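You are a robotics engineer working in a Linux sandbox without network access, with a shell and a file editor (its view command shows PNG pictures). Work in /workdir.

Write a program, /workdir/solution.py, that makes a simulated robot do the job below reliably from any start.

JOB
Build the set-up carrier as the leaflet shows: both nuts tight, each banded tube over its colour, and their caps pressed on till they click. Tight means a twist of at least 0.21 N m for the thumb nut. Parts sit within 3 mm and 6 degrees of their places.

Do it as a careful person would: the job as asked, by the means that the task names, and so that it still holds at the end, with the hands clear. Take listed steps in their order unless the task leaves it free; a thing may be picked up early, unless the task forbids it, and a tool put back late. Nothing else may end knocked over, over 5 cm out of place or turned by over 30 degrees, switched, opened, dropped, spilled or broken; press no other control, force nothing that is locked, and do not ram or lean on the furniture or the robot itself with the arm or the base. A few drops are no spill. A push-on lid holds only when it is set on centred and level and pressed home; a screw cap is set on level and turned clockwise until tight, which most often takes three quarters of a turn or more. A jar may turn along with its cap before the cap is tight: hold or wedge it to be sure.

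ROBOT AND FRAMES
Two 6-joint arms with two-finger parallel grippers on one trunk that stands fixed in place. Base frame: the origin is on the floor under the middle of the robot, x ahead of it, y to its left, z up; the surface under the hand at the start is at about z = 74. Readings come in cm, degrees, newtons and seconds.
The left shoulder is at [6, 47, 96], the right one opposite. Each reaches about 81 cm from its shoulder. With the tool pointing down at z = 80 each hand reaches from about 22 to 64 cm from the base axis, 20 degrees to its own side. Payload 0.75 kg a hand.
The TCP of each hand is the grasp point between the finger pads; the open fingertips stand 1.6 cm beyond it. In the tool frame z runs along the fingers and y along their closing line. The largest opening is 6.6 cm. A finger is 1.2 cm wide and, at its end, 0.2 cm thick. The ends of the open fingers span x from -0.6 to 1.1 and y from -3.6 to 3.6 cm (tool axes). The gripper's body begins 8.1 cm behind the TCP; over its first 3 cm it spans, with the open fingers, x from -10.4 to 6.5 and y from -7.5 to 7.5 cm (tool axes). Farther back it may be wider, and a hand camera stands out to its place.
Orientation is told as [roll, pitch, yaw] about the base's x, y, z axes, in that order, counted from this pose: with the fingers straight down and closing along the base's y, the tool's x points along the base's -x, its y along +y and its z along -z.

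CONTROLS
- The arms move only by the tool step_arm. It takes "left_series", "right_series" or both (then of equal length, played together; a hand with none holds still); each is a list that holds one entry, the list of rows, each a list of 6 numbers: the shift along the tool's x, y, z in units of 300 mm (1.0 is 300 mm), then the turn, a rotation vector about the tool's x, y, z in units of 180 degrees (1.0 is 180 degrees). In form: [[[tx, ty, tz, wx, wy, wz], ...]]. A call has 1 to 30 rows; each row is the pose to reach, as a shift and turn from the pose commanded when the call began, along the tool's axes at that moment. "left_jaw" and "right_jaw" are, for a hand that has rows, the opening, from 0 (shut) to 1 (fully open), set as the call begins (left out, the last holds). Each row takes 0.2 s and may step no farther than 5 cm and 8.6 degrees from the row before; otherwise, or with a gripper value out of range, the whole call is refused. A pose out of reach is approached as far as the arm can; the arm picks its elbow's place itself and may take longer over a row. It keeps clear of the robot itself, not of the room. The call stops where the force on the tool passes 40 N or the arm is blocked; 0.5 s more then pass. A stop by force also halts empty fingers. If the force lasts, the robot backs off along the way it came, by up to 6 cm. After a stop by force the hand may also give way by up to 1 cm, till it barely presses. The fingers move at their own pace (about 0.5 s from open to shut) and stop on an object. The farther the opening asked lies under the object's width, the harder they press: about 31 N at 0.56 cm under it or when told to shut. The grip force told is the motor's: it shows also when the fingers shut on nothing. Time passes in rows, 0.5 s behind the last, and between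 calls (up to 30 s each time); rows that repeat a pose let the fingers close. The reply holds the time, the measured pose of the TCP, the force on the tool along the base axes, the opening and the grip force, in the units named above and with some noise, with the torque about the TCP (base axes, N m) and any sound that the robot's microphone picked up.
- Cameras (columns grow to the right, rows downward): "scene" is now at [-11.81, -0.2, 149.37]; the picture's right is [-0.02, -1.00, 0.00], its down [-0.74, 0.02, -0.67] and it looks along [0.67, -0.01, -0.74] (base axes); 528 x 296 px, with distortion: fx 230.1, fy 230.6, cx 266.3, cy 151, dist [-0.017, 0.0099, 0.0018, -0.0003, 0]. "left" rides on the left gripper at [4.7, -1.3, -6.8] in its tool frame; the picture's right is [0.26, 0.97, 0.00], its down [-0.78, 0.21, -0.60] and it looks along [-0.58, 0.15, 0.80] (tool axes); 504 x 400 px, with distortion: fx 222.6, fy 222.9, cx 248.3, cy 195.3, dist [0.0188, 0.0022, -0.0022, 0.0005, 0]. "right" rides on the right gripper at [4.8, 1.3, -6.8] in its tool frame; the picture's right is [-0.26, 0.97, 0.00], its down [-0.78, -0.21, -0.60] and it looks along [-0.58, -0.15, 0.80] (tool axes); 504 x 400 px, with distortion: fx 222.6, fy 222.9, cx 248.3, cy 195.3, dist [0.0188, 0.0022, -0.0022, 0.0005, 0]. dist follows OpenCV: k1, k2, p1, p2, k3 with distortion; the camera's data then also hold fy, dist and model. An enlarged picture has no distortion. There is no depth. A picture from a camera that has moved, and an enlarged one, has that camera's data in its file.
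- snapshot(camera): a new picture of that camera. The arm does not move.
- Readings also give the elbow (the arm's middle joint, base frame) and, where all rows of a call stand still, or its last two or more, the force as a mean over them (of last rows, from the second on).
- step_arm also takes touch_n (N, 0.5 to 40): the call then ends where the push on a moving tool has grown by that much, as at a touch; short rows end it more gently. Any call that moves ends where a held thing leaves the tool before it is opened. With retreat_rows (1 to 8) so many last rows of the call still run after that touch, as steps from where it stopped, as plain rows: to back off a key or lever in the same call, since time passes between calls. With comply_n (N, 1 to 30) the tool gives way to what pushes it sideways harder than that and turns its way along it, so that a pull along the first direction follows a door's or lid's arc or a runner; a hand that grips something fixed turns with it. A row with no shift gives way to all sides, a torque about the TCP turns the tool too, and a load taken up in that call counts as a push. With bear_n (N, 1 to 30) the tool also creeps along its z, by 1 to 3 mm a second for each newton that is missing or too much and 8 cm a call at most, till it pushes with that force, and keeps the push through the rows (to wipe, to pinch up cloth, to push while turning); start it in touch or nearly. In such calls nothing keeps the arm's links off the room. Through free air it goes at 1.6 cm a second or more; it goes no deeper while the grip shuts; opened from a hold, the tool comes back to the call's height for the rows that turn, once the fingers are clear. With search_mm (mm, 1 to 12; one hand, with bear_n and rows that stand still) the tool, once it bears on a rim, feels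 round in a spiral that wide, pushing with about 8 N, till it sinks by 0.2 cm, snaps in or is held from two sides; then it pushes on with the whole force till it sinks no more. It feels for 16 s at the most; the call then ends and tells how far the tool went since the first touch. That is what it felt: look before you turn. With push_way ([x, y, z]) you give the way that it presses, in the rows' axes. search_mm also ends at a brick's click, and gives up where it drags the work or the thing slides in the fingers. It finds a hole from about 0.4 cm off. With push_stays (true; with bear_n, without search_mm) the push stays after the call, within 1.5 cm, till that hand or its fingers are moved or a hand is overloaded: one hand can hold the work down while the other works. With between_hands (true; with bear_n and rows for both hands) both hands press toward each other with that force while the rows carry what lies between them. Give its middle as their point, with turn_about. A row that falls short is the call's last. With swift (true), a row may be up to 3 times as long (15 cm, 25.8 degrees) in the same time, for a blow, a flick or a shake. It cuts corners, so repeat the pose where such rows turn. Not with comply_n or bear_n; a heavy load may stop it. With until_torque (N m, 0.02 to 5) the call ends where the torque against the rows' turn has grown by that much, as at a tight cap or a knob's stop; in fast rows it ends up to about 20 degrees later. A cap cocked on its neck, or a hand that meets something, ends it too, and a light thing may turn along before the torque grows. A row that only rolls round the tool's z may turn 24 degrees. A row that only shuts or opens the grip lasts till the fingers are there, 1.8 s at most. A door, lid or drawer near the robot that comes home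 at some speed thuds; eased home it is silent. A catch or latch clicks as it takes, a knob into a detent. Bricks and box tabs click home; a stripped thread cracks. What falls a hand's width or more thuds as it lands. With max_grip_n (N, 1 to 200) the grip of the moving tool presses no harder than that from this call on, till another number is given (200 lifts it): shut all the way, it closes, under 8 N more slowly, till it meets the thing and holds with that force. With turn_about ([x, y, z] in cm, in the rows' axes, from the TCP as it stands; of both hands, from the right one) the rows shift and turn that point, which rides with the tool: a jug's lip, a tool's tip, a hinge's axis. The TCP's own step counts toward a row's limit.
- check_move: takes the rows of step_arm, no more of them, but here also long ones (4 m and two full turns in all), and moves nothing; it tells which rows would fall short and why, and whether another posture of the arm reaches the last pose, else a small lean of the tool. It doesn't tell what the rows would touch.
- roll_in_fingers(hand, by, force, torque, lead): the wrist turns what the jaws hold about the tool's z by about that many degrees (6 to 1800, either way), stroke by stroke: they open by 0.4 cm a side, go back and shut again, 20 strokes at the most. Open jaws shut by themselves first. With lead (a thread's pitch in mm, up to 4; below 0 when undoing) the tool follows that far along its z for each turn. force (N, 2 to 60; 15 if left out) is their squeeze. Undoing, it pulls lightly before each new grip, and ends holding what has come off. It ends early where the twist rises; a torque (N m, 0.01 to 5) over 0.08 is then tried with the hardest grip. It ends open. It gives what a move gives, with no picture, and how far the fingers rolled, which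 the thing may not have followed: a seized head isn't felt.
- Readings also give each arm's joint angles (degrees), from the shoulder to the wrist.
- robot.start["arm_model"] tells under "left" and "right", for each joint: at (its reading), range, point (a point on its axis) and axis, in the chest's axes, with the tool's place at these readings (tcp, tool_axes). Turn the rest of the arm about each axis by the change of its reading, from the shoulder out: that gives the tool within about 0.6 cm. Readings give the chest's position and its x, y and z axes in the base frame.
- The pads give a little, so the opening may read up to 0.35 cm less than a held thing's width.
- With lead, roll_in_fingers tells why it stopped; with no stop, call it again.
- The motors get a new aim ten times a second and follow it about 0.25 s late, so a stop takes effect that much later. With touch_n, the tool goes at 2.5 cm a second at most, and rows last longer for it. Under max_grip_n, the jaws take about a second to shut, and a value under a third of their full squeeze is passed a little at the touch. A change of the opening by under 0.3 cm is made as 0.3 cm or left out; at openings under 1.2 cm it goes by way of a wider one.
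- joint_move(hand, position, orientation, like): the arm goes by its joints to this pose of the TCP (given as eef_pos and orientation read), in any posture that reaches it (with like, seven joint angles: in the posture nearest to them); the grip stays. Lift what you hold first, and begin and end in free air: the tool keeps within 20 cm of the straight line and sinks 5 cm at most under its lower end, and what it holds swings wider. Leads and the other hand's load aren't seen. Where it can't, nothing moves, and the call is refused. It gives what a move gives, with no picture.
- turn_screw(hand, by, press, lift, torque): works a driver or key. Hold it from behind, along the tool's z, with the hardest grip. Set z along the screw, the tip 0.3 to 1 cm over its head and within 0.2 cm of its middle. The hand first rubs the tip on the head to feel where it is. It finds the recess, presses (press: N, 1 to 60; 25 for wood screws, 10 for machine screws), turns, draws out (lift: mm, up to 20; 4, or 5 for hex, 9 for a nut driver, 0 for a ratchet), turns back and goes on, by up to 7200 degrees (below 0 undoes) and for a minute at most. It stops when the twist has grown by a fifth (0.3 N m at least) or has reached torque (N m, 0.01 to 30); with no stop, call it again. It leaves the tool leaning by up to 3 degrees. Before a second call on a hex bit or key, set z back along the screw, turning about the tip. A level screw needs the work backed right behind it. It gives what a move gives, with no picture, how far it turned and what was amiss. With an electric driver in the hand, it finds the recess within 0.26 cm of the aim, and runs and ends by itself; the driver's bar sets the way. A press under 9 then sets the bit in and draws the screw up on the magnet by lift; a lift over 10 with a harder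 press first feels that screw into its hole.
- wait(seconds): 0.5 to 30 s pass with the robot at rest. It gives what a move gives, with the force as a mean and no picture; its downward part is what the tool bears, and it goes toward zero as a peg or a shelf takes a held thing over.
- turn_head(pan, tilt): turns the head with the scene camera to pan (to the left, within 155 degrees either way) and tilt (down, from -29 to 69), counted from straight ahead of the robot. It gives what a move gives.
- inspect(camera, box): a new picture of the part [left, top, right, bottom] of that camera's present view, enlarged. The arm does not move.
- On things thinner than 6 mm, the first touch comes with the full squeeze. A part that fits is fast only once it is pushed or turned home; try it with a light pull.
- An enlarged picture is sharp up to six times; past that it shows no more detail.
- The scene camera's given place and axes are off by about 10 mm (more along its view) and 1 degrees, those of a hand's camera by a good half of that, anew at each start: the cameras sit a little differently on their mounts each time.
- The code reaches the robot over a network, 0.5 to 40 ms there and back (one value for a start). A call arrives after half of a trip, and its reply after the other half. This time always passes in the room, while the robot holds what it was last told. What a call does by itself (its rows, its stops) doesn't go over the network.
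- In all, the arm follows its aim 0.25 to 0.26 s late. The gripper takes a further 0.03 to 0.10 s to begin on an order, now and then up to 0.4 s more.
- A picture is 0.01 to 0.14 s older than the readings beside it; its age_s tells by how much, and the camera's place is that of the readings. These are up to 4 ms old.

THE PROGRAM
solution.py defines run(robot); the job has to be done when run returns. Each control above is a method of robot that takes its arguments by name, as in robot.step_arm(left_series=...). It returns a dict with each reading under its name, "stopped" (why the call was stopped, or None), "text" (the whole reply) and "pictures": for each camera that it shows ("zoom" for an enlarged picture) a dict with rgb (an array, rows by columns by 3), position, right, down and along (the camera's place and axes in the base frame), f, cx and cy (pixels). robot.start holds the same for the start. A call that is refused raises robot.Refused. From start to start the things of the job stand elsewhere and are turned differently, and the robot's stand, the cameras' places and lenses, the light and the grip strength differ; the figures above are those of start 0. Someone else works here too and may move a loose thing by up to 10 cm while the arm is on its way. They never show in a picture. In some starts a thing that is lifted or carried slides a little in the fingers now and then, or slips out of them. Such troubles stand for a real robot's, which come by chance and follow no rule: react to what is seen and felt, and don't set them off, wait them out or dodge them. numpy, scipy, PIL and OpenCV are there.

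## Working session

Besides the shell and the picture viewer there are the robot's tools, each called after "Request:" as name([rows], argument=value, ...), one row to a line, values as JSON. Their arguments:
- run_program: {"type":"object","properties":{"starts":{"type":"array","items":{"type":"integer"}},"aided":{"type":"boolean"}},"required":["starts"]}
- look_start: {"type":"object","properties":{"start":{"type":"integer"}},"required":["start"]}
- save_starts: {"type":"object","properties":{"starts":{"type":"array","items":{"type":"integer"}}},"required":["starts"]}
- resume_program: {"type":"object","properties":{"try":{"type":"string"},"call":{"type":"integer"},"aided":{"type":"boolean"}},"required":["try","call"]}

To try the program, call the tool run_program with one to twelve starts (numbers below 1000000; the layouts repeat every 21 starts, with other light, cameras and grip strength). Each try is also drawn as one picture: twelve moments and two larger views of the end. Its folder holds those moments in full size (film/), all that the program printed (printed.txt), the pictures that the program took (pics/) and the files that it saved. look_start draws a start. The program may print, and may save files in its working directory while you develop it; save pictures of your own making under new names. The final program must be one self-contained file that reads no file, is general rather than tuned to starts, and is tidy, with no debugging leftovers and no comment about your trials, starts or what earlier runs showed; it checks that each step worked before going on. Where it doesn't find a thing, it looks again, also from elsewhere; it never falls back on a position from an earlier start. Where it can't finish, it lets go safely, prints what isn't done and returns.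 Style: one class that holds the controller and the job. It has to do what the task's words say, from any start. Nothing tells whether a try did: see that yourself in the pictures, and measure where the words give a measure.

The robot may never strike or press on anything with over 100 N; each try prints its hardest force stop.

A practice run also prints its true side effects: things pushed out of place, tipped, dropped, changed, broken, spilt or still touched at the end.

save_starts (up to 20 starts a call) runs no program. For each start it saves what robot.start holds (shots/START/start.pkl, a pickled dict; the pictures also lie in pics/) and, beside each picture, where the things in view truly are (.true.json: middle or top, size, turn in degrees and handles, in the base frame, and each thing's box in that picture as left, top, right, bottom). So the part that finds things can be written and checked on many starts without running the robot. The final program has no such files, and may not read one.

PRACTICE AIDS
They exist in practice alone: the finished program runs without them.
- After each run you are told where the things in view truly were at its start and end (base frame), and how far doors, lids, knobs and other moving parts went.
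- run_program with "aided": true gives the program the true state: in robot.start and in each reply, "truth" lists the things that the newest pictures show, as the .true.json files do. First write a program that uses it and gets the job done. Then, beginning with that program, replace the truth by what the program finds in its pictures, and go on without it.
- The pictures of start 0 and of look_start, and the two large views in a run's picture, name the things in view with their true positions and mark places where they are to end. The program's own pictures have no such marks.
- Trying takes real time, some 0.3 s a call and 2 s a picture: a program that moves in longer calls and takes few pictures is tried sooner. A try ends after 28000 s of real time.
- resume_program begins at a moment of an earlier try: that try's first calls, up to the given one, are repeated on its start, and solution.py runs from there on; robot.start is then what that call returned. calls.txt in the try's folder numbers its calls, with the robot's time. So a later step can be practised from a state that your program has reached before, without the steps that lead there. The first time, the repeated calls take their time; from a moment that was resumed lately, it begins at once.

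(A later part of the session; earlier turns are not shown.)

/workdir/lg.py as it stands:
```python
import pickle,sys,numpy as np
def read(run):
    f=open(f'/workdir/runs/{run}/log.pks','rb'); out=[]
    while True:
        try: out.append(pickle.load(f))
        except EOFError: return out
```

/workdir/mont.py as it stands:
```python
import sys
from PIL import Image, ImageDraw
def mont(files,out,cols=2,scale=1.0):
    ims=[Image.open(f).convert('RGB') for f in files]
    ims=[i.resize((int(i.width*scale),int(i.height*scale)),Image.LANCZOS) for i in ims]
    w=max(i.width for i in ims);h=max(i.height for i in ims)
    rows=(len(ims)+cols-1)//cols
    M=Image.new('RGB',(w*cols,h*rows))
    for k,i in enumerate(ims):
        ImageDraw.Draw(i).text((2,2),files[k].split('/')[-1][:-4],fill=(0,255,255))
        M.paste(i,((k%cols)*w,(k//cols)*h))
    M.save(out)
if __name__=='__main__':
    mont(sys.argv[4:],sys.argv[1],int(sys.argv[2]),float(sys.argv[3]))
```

```bash
cd /workdir; python3 dev/sum.py 023 | grep -v "^  over" | cut -c1-150; awk '/===== nut 2/,0' runs/023_start167/out.txt | grep -v "^ plan" | sed 's/  */ /g' | cut -c1-150 | sed -n 8,42p
```

```text
## 023_start127 ['real 2546.0 cpu 106.15 calls 615']
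## 023_start132 ['real 4082.51 cpu 120.46 calls 1039']
 # 128 step_arm stopped in row 7 (left hand): the held thing left the tool; the commanded pose is now the measured one | 
 grip LOST 129 0.0
 SEATED 135 cup False [0.04 9.28 1.81] ax[ 0. -0.2] t0 0.04 0.09 ERR [0.04 6.17 0.06] true t0
 # 202 step_arm stopped in row 5 (left hand): the held thing left the tool; the commanded pose is now the measured one | 
 grip LOST 204 0.0
 SEATED 210 nut False [ 0.2 15.57 3.97] ax[ 0.2 -0. ] t0 0.19 0.38 ERR [ 3.41 -14.63 3.97] true t0
## 023_start136 ['real 2924.23 cpu 114.1 calls 698']
 look JOLT 87 l 0.69/279 [-0.1 -2.9 7.6] d [-0.04 0.02 -0.27] [ 0.15 0.1 -0.04]
 look JOLT 88 l 0.71/262 [-0. -3. 7.9] d [ 0.02 -0.02 0.22] [-0.19 -0.22 0. ]
 look JOLT 168 l 0.63/196 [-0. 3. 8.4] d [-0.03 -0. -0.19] [ 0.24 0.25 -0.03]
 look JOLT 171 l 0.68/203 [0.1 2.8 9.1] d [ 0.03 -0.02 0.23] [-0.23 -0.11 -0.02]
 look JOLT 242 l 0.80/186 [ 0.2 15.5 5.8] d [-0.02 0.02 0.03] [-0.22 -0.21 -0.33]
 look JOLT 274 l 0.83/168 [ 0.1 15.6 5.3] d [0.23 0.01 0.29] [-0.29 -0.48 -0.18]
 look JOLT 279 l 0.80/192 [-0.2 15.6 5. ] d [-0.23 -0. -0.25] [0.33 0.51 0.1 ]
 look JOLT 353 r 0.73/273 [ -0.1 -15.6 5.8] d [ 0.14 0.03 -0.05] [ 0.11 -0.22 -0.37]
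 look JOLT 370 r 0.77/258 [ -0.5 -15.6 5.5] d [-0.12 -0.04 0.07] [ 0.05 0.14 -0.05]
 look JOLT 397 r 0.78/256 [ -0.4 -15.6 5.1] d [-0.08 -0.04 0.03] [ 0.07 0.04 -0.56]
 look JOLT 480 r 0.83/193 [-0.1 3. 15.9] d [-0.02 -0.04 -0.33] [-0.19 0.27 0.05]
 look JOLT 481 r 0.86/179 [-0. 3. 16.3] d [0.06 0.02 0.45] [ 0.3 -0.25 0.07]
 look JOLT 515 r 0.81/422 [-0.1 -3.1 15.9] d [-0.1 0.06 -0.2 ] [-0.1 0.1 0.11]
 look JOLT 516 r 0.81/413 [ 0. -3. 16.] d [0.07 0.08 0.04] [ 0.2 -0.2 -0.01]
## 023_start152 ['real 2719.63 cpu 109.46 calls 653']
 plan cup [-2.91 23.52 -0. ] ax[-0. -0.] t0 -> None 0.8
 plan cap [-21.83 -9.64 0.28] ax[25.2 -8.1] t152 -> None 0.13
 plan cap [-21.83 -9.64 0.28] ax[25.2 -8.1] t152 -> None 0.14
 plan cap [-21.83 -9.64 0.28] ax[25.2 -8.1] t152 -> None 0.14
 plan cap [-21.83 -9.64 0.28] ax[25.2 -8.1] t152 -> None 0.14
 plan cap [-21.83 -9.64 0.28] ax[25.2 -8.1] t152 -> None 0.14
## 023_start156 ['real 2944.77 cpu 107.86 calls 685']
 plan cup [ 6.1 23.53 -0. ] ax[-0. -0.] t0 -> None 0.68
 plan cup [12.45 32.58 -0.9 ] ax[-0. -0.] t0 -> None 0.7
 look JOLT 92 l 0.74/268 [-0.1 -2.9 7.2] d [-0.08 0.01 -0.36] [ 0.29 0.15 -0.05]
 look JOLT 94 l 0.73/222 [ 0.1 -3.2 7.9] d [ 0.05 -0.09 0.17] [-0.25 -0.18 -0.05]
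 SEATED 590 cap False [ 0. 3.24 12.59] ax[1.4 1.5] t2 0.16 0.32 ERR [-0.08 -6.04 -0.01] true t0
## 023_start158 ['real 2620.28 cpu 102.21 calls 681']
 look JOLT 48 r 0.77/316 [ 0.1 -9.5 9.9] d [0.17 0.1 0.34] [ 0.16 -0.31 0.09]
## 023_start162 ['real 2711.94 cpu 97.65 calls 607']
 look JOLT 139 l 0.65/189 [0.2 0. 8.8] d [ 0.1 0.06 -0.03] [0.1 0.09 0.02]
 look JOLT 142 l 0.64/188 [ 0. -0.1 8.7] d [-0.08 -0.07 -0.03] [-0. -0.02 -0.01]
 look JOLT 194 l 0.84/217 [ 0.1 15.6 6.1] d [-0.02 0.03 0.07] [ 0.04 0.02 -0.41]
 look JOLT 221 l 0.85/202 [ 0.2 15.5 5.6] d [ 0.01 0.06 -0. ] [-0.11 0.05 0.1 ]
 look JOLT 287 r 0.71/308 [ -0.2 -15.6 5.7] d [0.09 0.06 0.04] [ 0.02 -0.15 0.17]
 look JOLT 300 r 0.73/304 [ -0.2 -15.7 5.8] d [-0.06 -0.09 -0.01] [-0.13 0.21 -0.32]
 look JOLT 328 r 0.72/303 [ -0.3 -15.6 5.3] d [ 0.09 -0.02 0.02] [-0.01 -0.12 -0.38]
 look JOLT 333 r 0.76/302 [ -0.5 -15.5 5.3] d [-0.11 0.03 -0.01] [-0.05 0.07 0.12]
 look JOLT 407 r 0.81/334 [-0.1 2.8 15.8] d [-0.08 -0.1 -0.39] [-0.46 0.29 0.04]
## 023_start163 ['real 2608.99 cpu 102.84 calls 653']
 look JOLT 125 l 0.74/244 [-0.1 3.3 6.5] d [-0. -0.1 -0.06] [ 0.06 -0.23 -0.07]
 # 139 step_arm stopped in row 6 (left hand): the held thing left the tool; the commanded pose is now the measured one | 
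 grip LOST 141 0.0
 SEATED 147 cup False [-0.03 9.28 1.82] ax[-0.6 0.6] t1 0.04 0.09 ERR [-0.06 6.21 0.07] true t0
 grip 511 True 0.75 0.75 o 2.36 in [ 1.47 -0.01 9.79] d [ 0.2 -0.01 1.63] [ 0.68 0.19 -0.09] sp [0.02 0.01 0.03] [ 6.42 -30.54 2.38] ax[-0.5 -0.2] t1 
 look JOLT 546 r 0.84/108 [ 12.3 -28.8 3.4] d [ 0.07 -0.11 -0.2 ] [ 0.06 0.2 -0.18]
## 023_start164 ['real 2673.1 cpu 106.04 calls 654']
 look JOLT 332 r 0.77/265 [ -0.2 -15.5 6.1] d [ 0.05 -0.02 0.05] [-0.02 -0.22 -0.3 ]
 look JOLT 414 r 0.86/117 [-0.2 9. 15.4] d [-0.08 -0.03 -0.33] [-0.24 0.04 0.07]
 look JOLT 565 r 0.83/189 [-0.3 2.9 16.6] d [-0.09 0.1 0.23] [ 0.12 -0.21 0.13]
 look JOLT 567 r 0.82/206 [-0.1 2.7 16.2] d [ 0.07 -0.1 -0.18] [-0.14 0.08 -0.16]
 look JOLT 601 r 0.76/314 [-0.2 -3.3 15.7] d [-0.03 0.04 -0.31] [-0.21 0.19 0.13]
 look JOLT 602 r 0.75/297 [-0.2 -3.3 16.1] d [ 0.04 -0.01 0.33] [ 0.26 -0.25 -0.05]
 look JOLT 636 r 0.77/329 [-0.1 -9.2 16.2] d [0.02 0.22 0.17] [-0.01 -0.4 0.48]
 look JOLT 639 r 0.79/363 [-0.1 -9.6 15.7] d [ 0.03 -0.14 -0.12] [-0.01 0.03 -0.17]
## 023_start165 ['real 2913.98 cpu 110.16 calls 731']
 look JOLT 264 l 0.74/123 [-19.1 -3.9 3.7] d [-0.02 0.09 -0.24] [ 0.27 0.27 -0.1 ]
 look JOLT 383 r 0.81/446 [-0.6 -3.3 17.7] d [-0.33 -0.13 -1.02] [-0.83 0.92 -0.04]
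 look JOLT 386 r 0.84/344 [ 0.2 -2.9 16.9] d [0.27 0.28 0.93] [ 0.84 -0.93 0.06]
 look JOLT 447 r 0.87/296 [-0.5 2.7 15.7] d [-0.12 -0.21 -0.13] [ 0. -0. -0.17]
 look JOLT 453 r 0.86/246 [-0.2 3. 15.9] d [0.04 0.05 0.32] [ 0.27 -0.28 0.03]
 look JOLT 478 r 0.82/299 [-1.9 1.1 19. ] d [ 0.1 0.2 -0.06] [-0.07 0.06 0.11]
 grip 478 True 0.8 0.8 o 2.35 in [4.94 0.03 6.51] d [ 0.61 -0.02 -0.53] [-4.6 0.22 3.4 ] sp [0.02 0.02 0.01] [-2.19 0.69 10.85] ax[3.5 4.3] t6 ERR [-0
 plan cap [ -3.8 -35.21 -0.9 ] ax[ 0. -0.] t0 -> None 0.24
 look JOLT 554 r 0.83/182 [ -8.7 -25.9 9.2] d [-0.05 -0.27 0.09] [-0.16 0.02 0.16]
 plan cap [ -3.8 -35.21 -0.9 ] ax[ 0. -0.] t0 -> None 0.21
 plan cap [ -3.8 -35.21 -0.9 ] ax[ 0. -0.] t0 -> None 0.24
 plan cap [ -5.3 -35.32 -0.9 ] ax[0. 0.] t0 -> None 0.25
 plan cap [ -5.3 -35.32 -0.9 ] ax[0. 0.] t0 -> None 0.25
 plan cap [ -5.3 -35.32 -0.9 ] ax[0. 0.] t0 -> None 0.24
## 023_start166 ['real 2380.69 cpu 164.27 calls 521']
 look JOLT 141 r 0.63/188 [ 0.2 -3.3 9.6] d [ 0.11 -0.09 -0.06] [ 0.08 -0.11 -0.22]
 SEATED 409 tube False [-0.16 9.03 2.51] ax[0.4 1. ] t1 0.61 0.61 ERR [-0.12 -0.17 -0.09] true t0
 FIND tube 413 loose [ 3.95 -3.39 3.95] ax[-56.9 -3.1] t84 ERR [ -1.51 -12.99 -3.58] true t0
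 FIND tube 424 loose [ 3.84 -2.49 3.8 ] ax[-56. -10.7] t84 ERR [ -1.54 -12.81 -3.72] true t0
 FIND tube 435 loose [ 3.98 -2.78 3.85] ax[-56.4 -8.5] t85 ERR [ -1.43 -12.9 -3.73] true t0
 FIND tube 445 loose [ -2.78 -12.23 1.45] ax[-10.7 55.2] t79 ERR [ -3.81 -16.23 -5.6 ] true t0
 FIND tube 455 loose [ 3.79 -2.49 3.8 ] ax[-56. -10.4] t83 ERR [ -1.59 -12.79 -3.67] true t0
 FIND tube 466 loose [ -5.92 -16.35 4.83] ax[20.1 49. ] t112 ERR [-10.49 11.86 -2.77] true t0
 plan tube [ -5.92 -16.35 4.83] ax[20.1 49. ] t112 -> None 0.12
 FIND tube 476 loose [-5.41 -1.64 4.33] ax[ 16.8 -51.3] t110 ERR [ -3.79 -15.86 -5.61] true t0
 plan tube [-5.41 -1.64 4.33] ax[ 16.8 -51.3] t110 -> None 0.12
 FIND tube 486 loose [ -2.43 -12.06 1.07] ax[-16. 52.4] t73 ERR [ -3.97 -16.33 -5.42] true t0
 FIND tube 496 loose [-5.52 -1.77 4.46] ax[ 17.5 -50.8] t110 ERR [ -3.84 -15.94 -5.56] true t0
 plan tube [-5.52 -1.77 4.46] ax[ 17.5 -50.8] t110 -> None 0.13
## 023_start167 ['real 2556.17 cpu 77.79 calls 581']
 look JOLT 167 r 0.69/175 [ 0. -1. 8.6] d [-0.05 -0.05 -0.04] [-0.31 -0.19 -0.19]
 look JOLT 474 r 0.82/278 [ -0.4 -15.7 5.9] d [ 0.01 -0.17 0.23] [-0.22 -0.4 0.33]
FAILED nut 2 Traceback (most recent call last):
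 raise RuntimeError("a nut does not run down")
RuntimeError: a nut does not run down
 loose nut 1 [-19.08 5.77 -0. ] ax[-0. 0.] t0 flat 0.83 0.88 ERR [ 0.02 0.07 -0. ] true t0
 grip 321 True 0.91 0.92 o 2.69 in [ 0.3 -0.01 2.03] d [-0. -0.01 -0.03] [-0.07 -0.03 -0. ] sp [0.04 0.04 0.08] [-19.23 5.71 1.84] ax[0. 0.4] t0 ERR [
 grip 323 True 0.88 0.87 o 2.69 in [ 0.31 -0.01 2.01] d [ 0.02 -0. -0.02] [0.07 0.05 0. ] sp [0.06 0.02 0.08] [ 0.07 -15.62 6.95] ax[-0.7 0.2] t1 ERR 
 grip 326 True 0.88 0.88 o 2.69 in [ 0.33 -0.02 1.99] d [ 0.01 -0. -0.02] [-0.14 0.06 -0. ] sp [0.06 0.02 0.08] [ 0.12 -15.57 5.55] ax[-0.2 0.5] t1 ER
 lower (0.12 -0.03 1.08|3) (0.14 -0.02 1.06|10) (-0.29 -0.21 1.12|-6) (-0.10 -0.02 0.41|2) (-0.04 -0.07 0.02|4)
 end 331 t 550.4 [ 0.24 -15.39 5.96] F [1.9 0. 4. ] [-0.19, 0.16, 0.0] o 2.69 33.4 [ -0.04 -15.57 3.97] ax[-0.2 0.1] t0
 grip 332 True 0.9 0.91 o 2.69 in [ 0.32 -0.01 2.02] d [-0. 0.01 0.03] [-0.57 0.06 -0. ] sp [0.06 0.03 0.08] [ -0.02 -15.55 3.96] ax[0.3 0.4] t0 ERR [
 SEATED 336 nut True [ 0. -15.54 3.92] ax[ 0.2 -0. ] t0 0.84 0.89 ERR [ 0. -0.05 0.02] true t0
 strokes right 25 0.0 [152, -28]
 stroke 344 6 (180.0, False) 0.77 [0.28, -0.24, 0.18] [7.7, 3.6, -5.9] 2.69
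 stroke 349 5 (180.0, False) 0.7 [0.09, -0.01, 0.12] [6.7, 3.5, -4.1] 2.69
 stroke 354 5 (180.0, False) 0.64 [0.08, -0.02, 0.11] [9.8, 6.1, -6.4] 2.69
 stroke 361 6 (180.0, False) 0.62 [0.17, 0.13, 0.12] [10.8, 5.3, -0.2] 2.69
 stroke 365 4 (180.0, False) 0.55 [0.16, -0.03, 0.16] [6.4, 3.5, 0.7] 2.69
 stroke 370 5 (180.0, False) 0.49 [0.23, -0.19, 0.16] [9.6, 3.8, -3.4] 2.69
 stroke 375 4 (180.0, False) 0.43 [0.11, -0.04, 0.14] [-0.5, -0.9, 0.0] 2.69
 stroke 379 4 (180.0, False) 0.37 [-0.07, 0.06, 0.19] [4.5, 3.2, -0.5] 2.69
 stroke 383 4 (180.0, False) 0.3 [0.09, -0.06, 0.16] [10.4, 5.1, -0.1] 2.69
 stroke 388 4 (180.0, False) 0.32 [0.17, -0.21, 0.16] [4.9, 2.0, -0.1] 2.69
 stroke 392 4 (180.0, False) 0.26 [-0.2, 0.29, 0.13] [10.0, 3.9, 0.0] 2.69
 stroke 397 5 (180.0, False) 0.19 [0.09, 0.16, 0.28] [14.2, 6.8, -5.9] 2.69
 # 400 step_arm stopped in row 4 (right hand): the torque grew by the amount asked; the commanded pose is now the measured one | 
 stroke 402 4 (15.0, True) 0.2 [-0.06, -0.06, -0.28] [5.3, 2.6, 1.5] 2.69
 # 405 step_arm stopped in row 5 (right hand): the torque grew by the amount asked; the commanded pose is now the measured one | 
 stroke 407 4 (15.0, True) 0.21 [0.01, -0.23, -0.5] [5.0, 3.3, 3.1] 2.69
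 # 410 step_arm stopped in row 6 (right hand): the torque grew by the amount asked; the commanded pose is now the measured one | 
 stroke 412 4 (22.5, True) 0.24 [-0.12, 0.0, -0.15] [5.0, 2.3, 1.4] 2.69
 # 415 step_arm stopped in row 6 (right hand): the torque grew by the amount asked; the commanded pose is now the measured one | 
 stroke 417 4 (22.5, True) 0.25 [-0.11, 0.01, -0.17] [6.8, 4.3, 3.1] 2.69
 # 420 step_arm stopped in row 6 (right hand): the torque grew by the amount asked; the commanded pose is now the measured one | 
 stroke 422 4 (22.5, True) 0.29 [0.02, -0.14, -0.12] [3.7, 2.9, 1.0] 2.69
 # 426 step_arm stopped in row 6 (right hand): the torque grew by the amount asked; the commanded pose is now the measured one | 
 stroke 428 5 (22.5, True) 0.3 [-0.12, 0.07, -0.12] [7.5, 3.9, 2.8] 2.73
 # 431 step_arm stopped in row 6 (right hand): the torque grew by the amount asked; the commanded pose is now the measured one | 
 stroke 433 4 (22.5, True) 0.3 [-0.12, 0.06, -0.16] [8.7, 5.3, 3.1] 2.69
```

```bash
cd /workdir && ls runs/023_start166/o04[01]* runs/023_start156/o05[89]* | tr '\n' ' '; awk '/===== tube 1/,0' runs/023_start166/out.txt | sed 's/  */ /g' | cut -c1-190 | head -16; python3 mont.py /tmp/m.png 2 0.7 runs/023_start166/o0409_seated.jpg runs/023_start166/o0413_head.jpg runs/023_start156/o0590_seated.jpg runs/023_start166/o0403_grip.jpg
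```

```text
runs/023_start156/o0581_grip.jpg runs/023_start156/o0590_seated.jpg runs/023_start156/o0592_cap15.jpg runs/023_start156/o0594_cap15.jpg runs/023_start156/o0596_cap15.jpg runs/023_start156/o0598_head.jpg runs/023_start156/o0599_cap14.jpg runs/023_start156/o0599_head.jpg runs/023_start166/o0403_grip.jpg runs/023_start166/o0409_seated.jpg runs/023_start166/o0411_head.jpg runs/023_start166/o0412_head.jpg runs/023_start166/o0413_head.jpg runs/023_start166/o0413_tube13.jpg runs/023_start166/o0416_tube14.jpg runs/023_start166/o0418_tube14.jpg ===== tube 1 382 774.4
 plan tube [ -1.5 -23.5 0. ] ax[0. 0.] t0 -> right yaw-4 lean46 roll0 z7.20 st39.4 | yaw49 lean46 roll0 z9.80 st58.4 [0. 9.3 2.6] True 3.9 0.21
 confirm 384 True 0.75 [ -1.48 -23.55 0. ] ax[-0.3 0.2] t0 top [ -1.54 -23.51 11. ] ERR [-0.01 -0.03 0. ] true t0
 plan tube [ -1.5 -23.5 0. ] ax[-0.2 -0. ] t0 -> right yaw-4 lean46 roll0 z7.20 st39.3 | yaw49 lean46 roll0 z9.80 st58.4 [0. 9.3 2.6] True 3.93 0.21
 grip 390 True 0.73 0.73 o 2.38 in [ 5.19 -0.03 6.15] d [-0.17 -0.03 0.16] [ 1.43 0.23 -1.4 ] sp [0.03 0.01 0.01] [ -1.42 -23.65 3.86] ax[-1.8 0.4] t2 ERR [ 0.01 -0.01 -0.04] true t0
 grip 392 True 0.75 0.75 o 2.38 in [ 5.24 -0.05 6.13] d [ 0.06 -0.01 -0.02] [-0.22 0.24 0.22] sp [0.02 0.02 0.01] [-0.46 8.93 10.69] ax[-0. 0.6] t1 ERR [-0.06 -0.11 -0.01] true t2
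 grip 395 True 0.75 0.75 o 2.38 in [ 5.21 -0.03 6.16] d [-0.03 0.01 0.03] [ 0.25 -0.16 -0.24] sp [0.02 0.02 0.01] [-0.04 9.34 7.84] ax[-0.3 -0.3] t0 ERR [-0.06 -0.09 -0.06] true t2
 lower (0.02 0.08 4.68|1) (0.07 -0.01 4.08|2) (0.08 -0.02 3.49|3) (0.07 -0.06 2.53|3) (0.09 -0.10 1.34|1) (0.09 -0.01 0.44|4) (0.04 -0.02 0.27|-1)
 end 402 t 802.1 [-0.26 8.96 10.93] F [ 1.7 0.7 -0.7] [-0.29, 0.07, 0.03] o 2.38 32.7 [0.04 9.28 2.87] ax[-0.2 0. ] t0
 grip 403 True 0.72 0.72 o 2.38 in [ 5.05 -0.05 6.3 ] d [-0.16 -0.02 0.14] [ 0.84 0.18 -0.77] sp [0.02 0.02 0.01] [0.18 9.5 2.96] ax[-1.1 -0.7] t1 ERR [-0.02 0.03 0.06] true t2
 SEATED 409 tube False [-0.16 9.03 2.51] ax[0.4 1. ] t1 0.61 0.61 ERR [-0.12 -0.17 -0.09] true t0
 head 411 0.84
 head 412 0.83
 head 413 0.81
 loose tube 1 [ 3.95 -3.39 3.95] ax[-56.9 -3.1] t84 TILTED 0.51 0.51 ERR [ -1.51 -12.99 -3.58] true t0
 FIND tube 413 loose [ 3.95 -3.39 3.95] ax[-56.9 -3.1] t84 ERR [ -1.51 -12.99 -3.58] true t0
```

View /tmp/m.png

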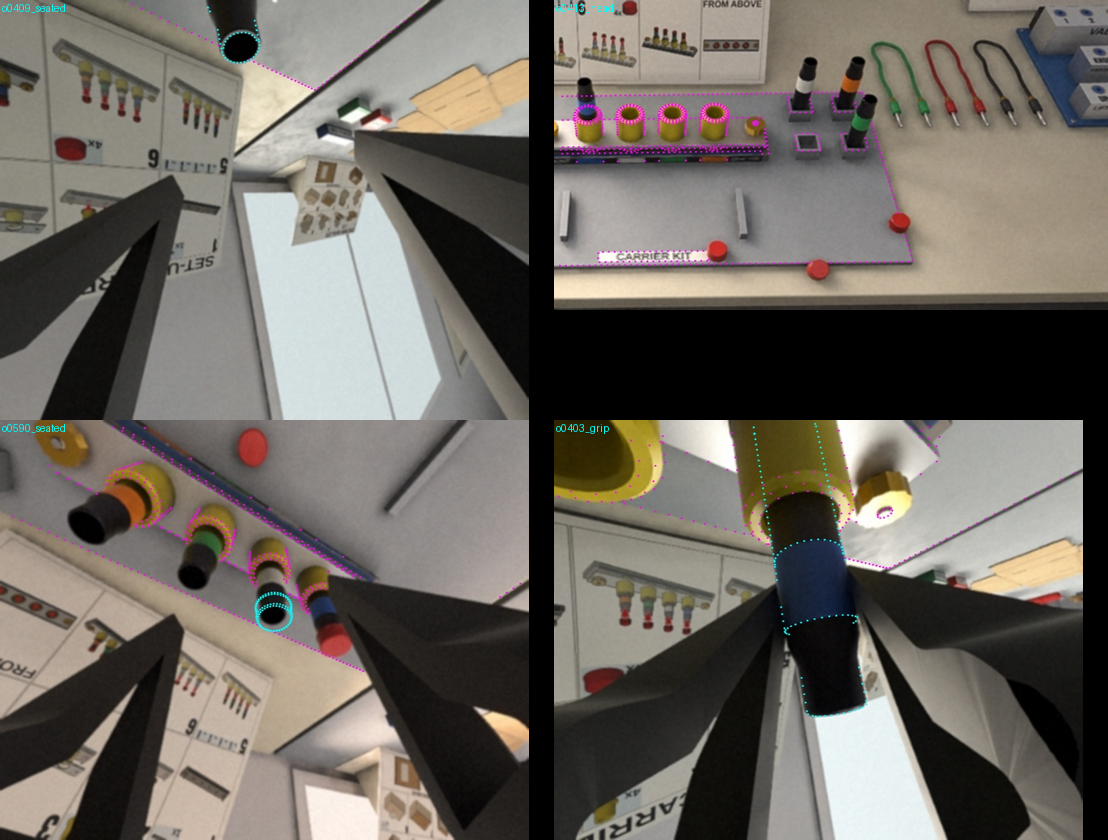

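```bash
cd /workdir; grep -n "grip 5[78]" -A2 runs/023_start156/out.txt | sed 's/  */ /g' | cut -c1-260 | tail -12; cat dev/cl.py | head -20; python3 dev/cl.py 023_start156 581 589 cap | cut -c1-260
```

```text
41- grip 65 True 0.84 0.72 o 3.88 in [ 0.73 -0.02 4.62] d [-0. -0. -0.01] [ 0.04 -0. -0.01] sp [0.01 0.01 0.02] [ 0.09 -9.3 3.01] ax[-0.1 -0.1] t0 ERR [-0.01 -0.01 0.06] true t0
--
258: grip 573 True 0.75 0.59 o 2.59 in [ 0.35 -0.03 1.76] d [-0.03 0.01 -0.12] [ 1.13 -0.27 -0.1 ] sp [0.03 0.02 0.04] [-1.97 1.12 15.07] ax[-0.3 -0.6] t1 ERR [ 0.03 0.01 -0.03] true t8
259- confirm 573 True 0.74 [-0. 3.11 2.6 ] ax[-0. 0.3] t0 top [-0.01 3.16 13.6 ] ERR [-0.01 0.03 0. ] true t0
260- settle 578 False 5 [-1.96 -2.04 0.97] -> [-1.58 -1.65 -0.41] [ 0.48 -0.61 -0.12]
261: grip 579 True 0.72 0.5 o 2.59 in [0.35 0. 1.71] d [ 0. 0.03 -0.05] [ 0.57 -0.22 -0.04] sp [0.03 0.02 0.05] [-1.64 1.52 13.71] ax[-0.9 -0.7] t1 ERR [0.05 0.02 0.01] true t9
262- confirm 579 True 0.75 [0.02 3.13 2.6 ] ax[0.2 0.5] t1 top [ 0.05 3.23 13.6 ] ERR [-0.07 -0.02 0. ] true t0
263- lower (-1.83 -1.82 -0.03|2)
--
265: grip 581 True 0.77 0.62 o 2.59 in [0.36 0.02 1.66] d [ 0.01 0.02 -0.05] [ 5.2 0.2 -0.14] sp [0.03 0.01 0.04] [-1.8 1.4 12.61] ax[-3.9 -3.4] t5 ERR [-0.05 0.06 0. ] true t7
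266- press 584 None (-0.11 -0.28 -0.85|0) (-0.27 -0.42 -1.60|0) (-0.09 -0.20 -1.06|-0)
267- SEATED 590 cap False [ 0. 3.24 12.59] ax[1.4 1.5] t2 0.16 0.32 ERR [-0.08 -6.04 -0.01] true t0
import sys; sys.path.insert(0,'/workdir')
from lg import *
run,a,b=sys.argv[1],int(sys.argv[2]),int(sys.argv[3]); name=sys.argv[4] if len(sys.argv)>4 else None
for n,c,k,r in read(run):
    if a<=n<=b:
        h='left' if 'left_series' in k or k.get('camera')=='left' else 'right'
        T=[(t['centre'],t.get('tilt')) for t in r.get('truth') or [] if name and name in t['name']]
        if len(T)>1 and h+'_eef_pos' in r: T=[min(T,key=lambda t:np.linalg.norm(np.array(t[0])-r[h+'_eef_pos']))]
        if c=='step_arm': print(n,h[0],len(k[h+'_series'][0]),'t',r['t'],r[h+'_eef_pos'],'F',r[h+'_wrist_force'],'M',r[h+'_wrist_torque'],'o',r[h+'_opening'],r[h+'_grasp_force'],*T,(r['stopped'] or '')[:60])
        else: print(n,c,*T[:1])
581 snapshot ([49.1, 3.3, 88.2], 0)
582 r 3 t 1001.1 [47.62, -5.14, 88.37] F [-6.2, -6.7, 0.4] M [0.06, 0.03, 0.03] o 2.59 29.1 ([47.0, -5.0, 87.3], 6) 
583 r 3 t 1002.2 [47.48, -5.27, 87.63] F [-7.1, -7.4, 0.2] M [0.06, -0.04, 0.03] o 2.59 29.6 ([46.9, -5.1, 86.6], 6) 
584 r 4 t 1003.7 [47.65, -5.06, 88.16] F [7.8, 7.0, -0.5] M [-0.06, 0.11, 0.08] o 2.59 29.2 ([47.1, -4.9, 87.1], 6) 
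585 r 4 t 1005.7 [47.61, -5.09, 88.09] F [-3.7, -3.8, -1.6] M [0.05, -0.02, -0.05] o 3.89 0.1 ([49.1, 3.3, 88.2], 0) 
586 r 4 t 1007.0 [47.19, -5.54, 90.81] F [2.5, 2.0, -4.1] M [0.11, -0.05, 0.02] o 3.89 0.1 ([49.1, 3.3, 88.2], 0) 
587 r 3 t 1008.1 [46.38, -6.35, 93.66] F [4.1, 4.4, -2.5] M [0.07, 0.05, 0.06] o 6.59 0.1 ([49.1, 3.3, 88.2], 0) 
588 snapshot ([49.1, 3.3, 88.2], 0)
589 r 2 t 1009.4 [45.86, -6.86, 95.79] F [14.6, 13.2, 1.7] M [0.02, 0.06, 0.04] o 6.59 0.0 ([49.1, 3.3, 88.2], 0) 
```

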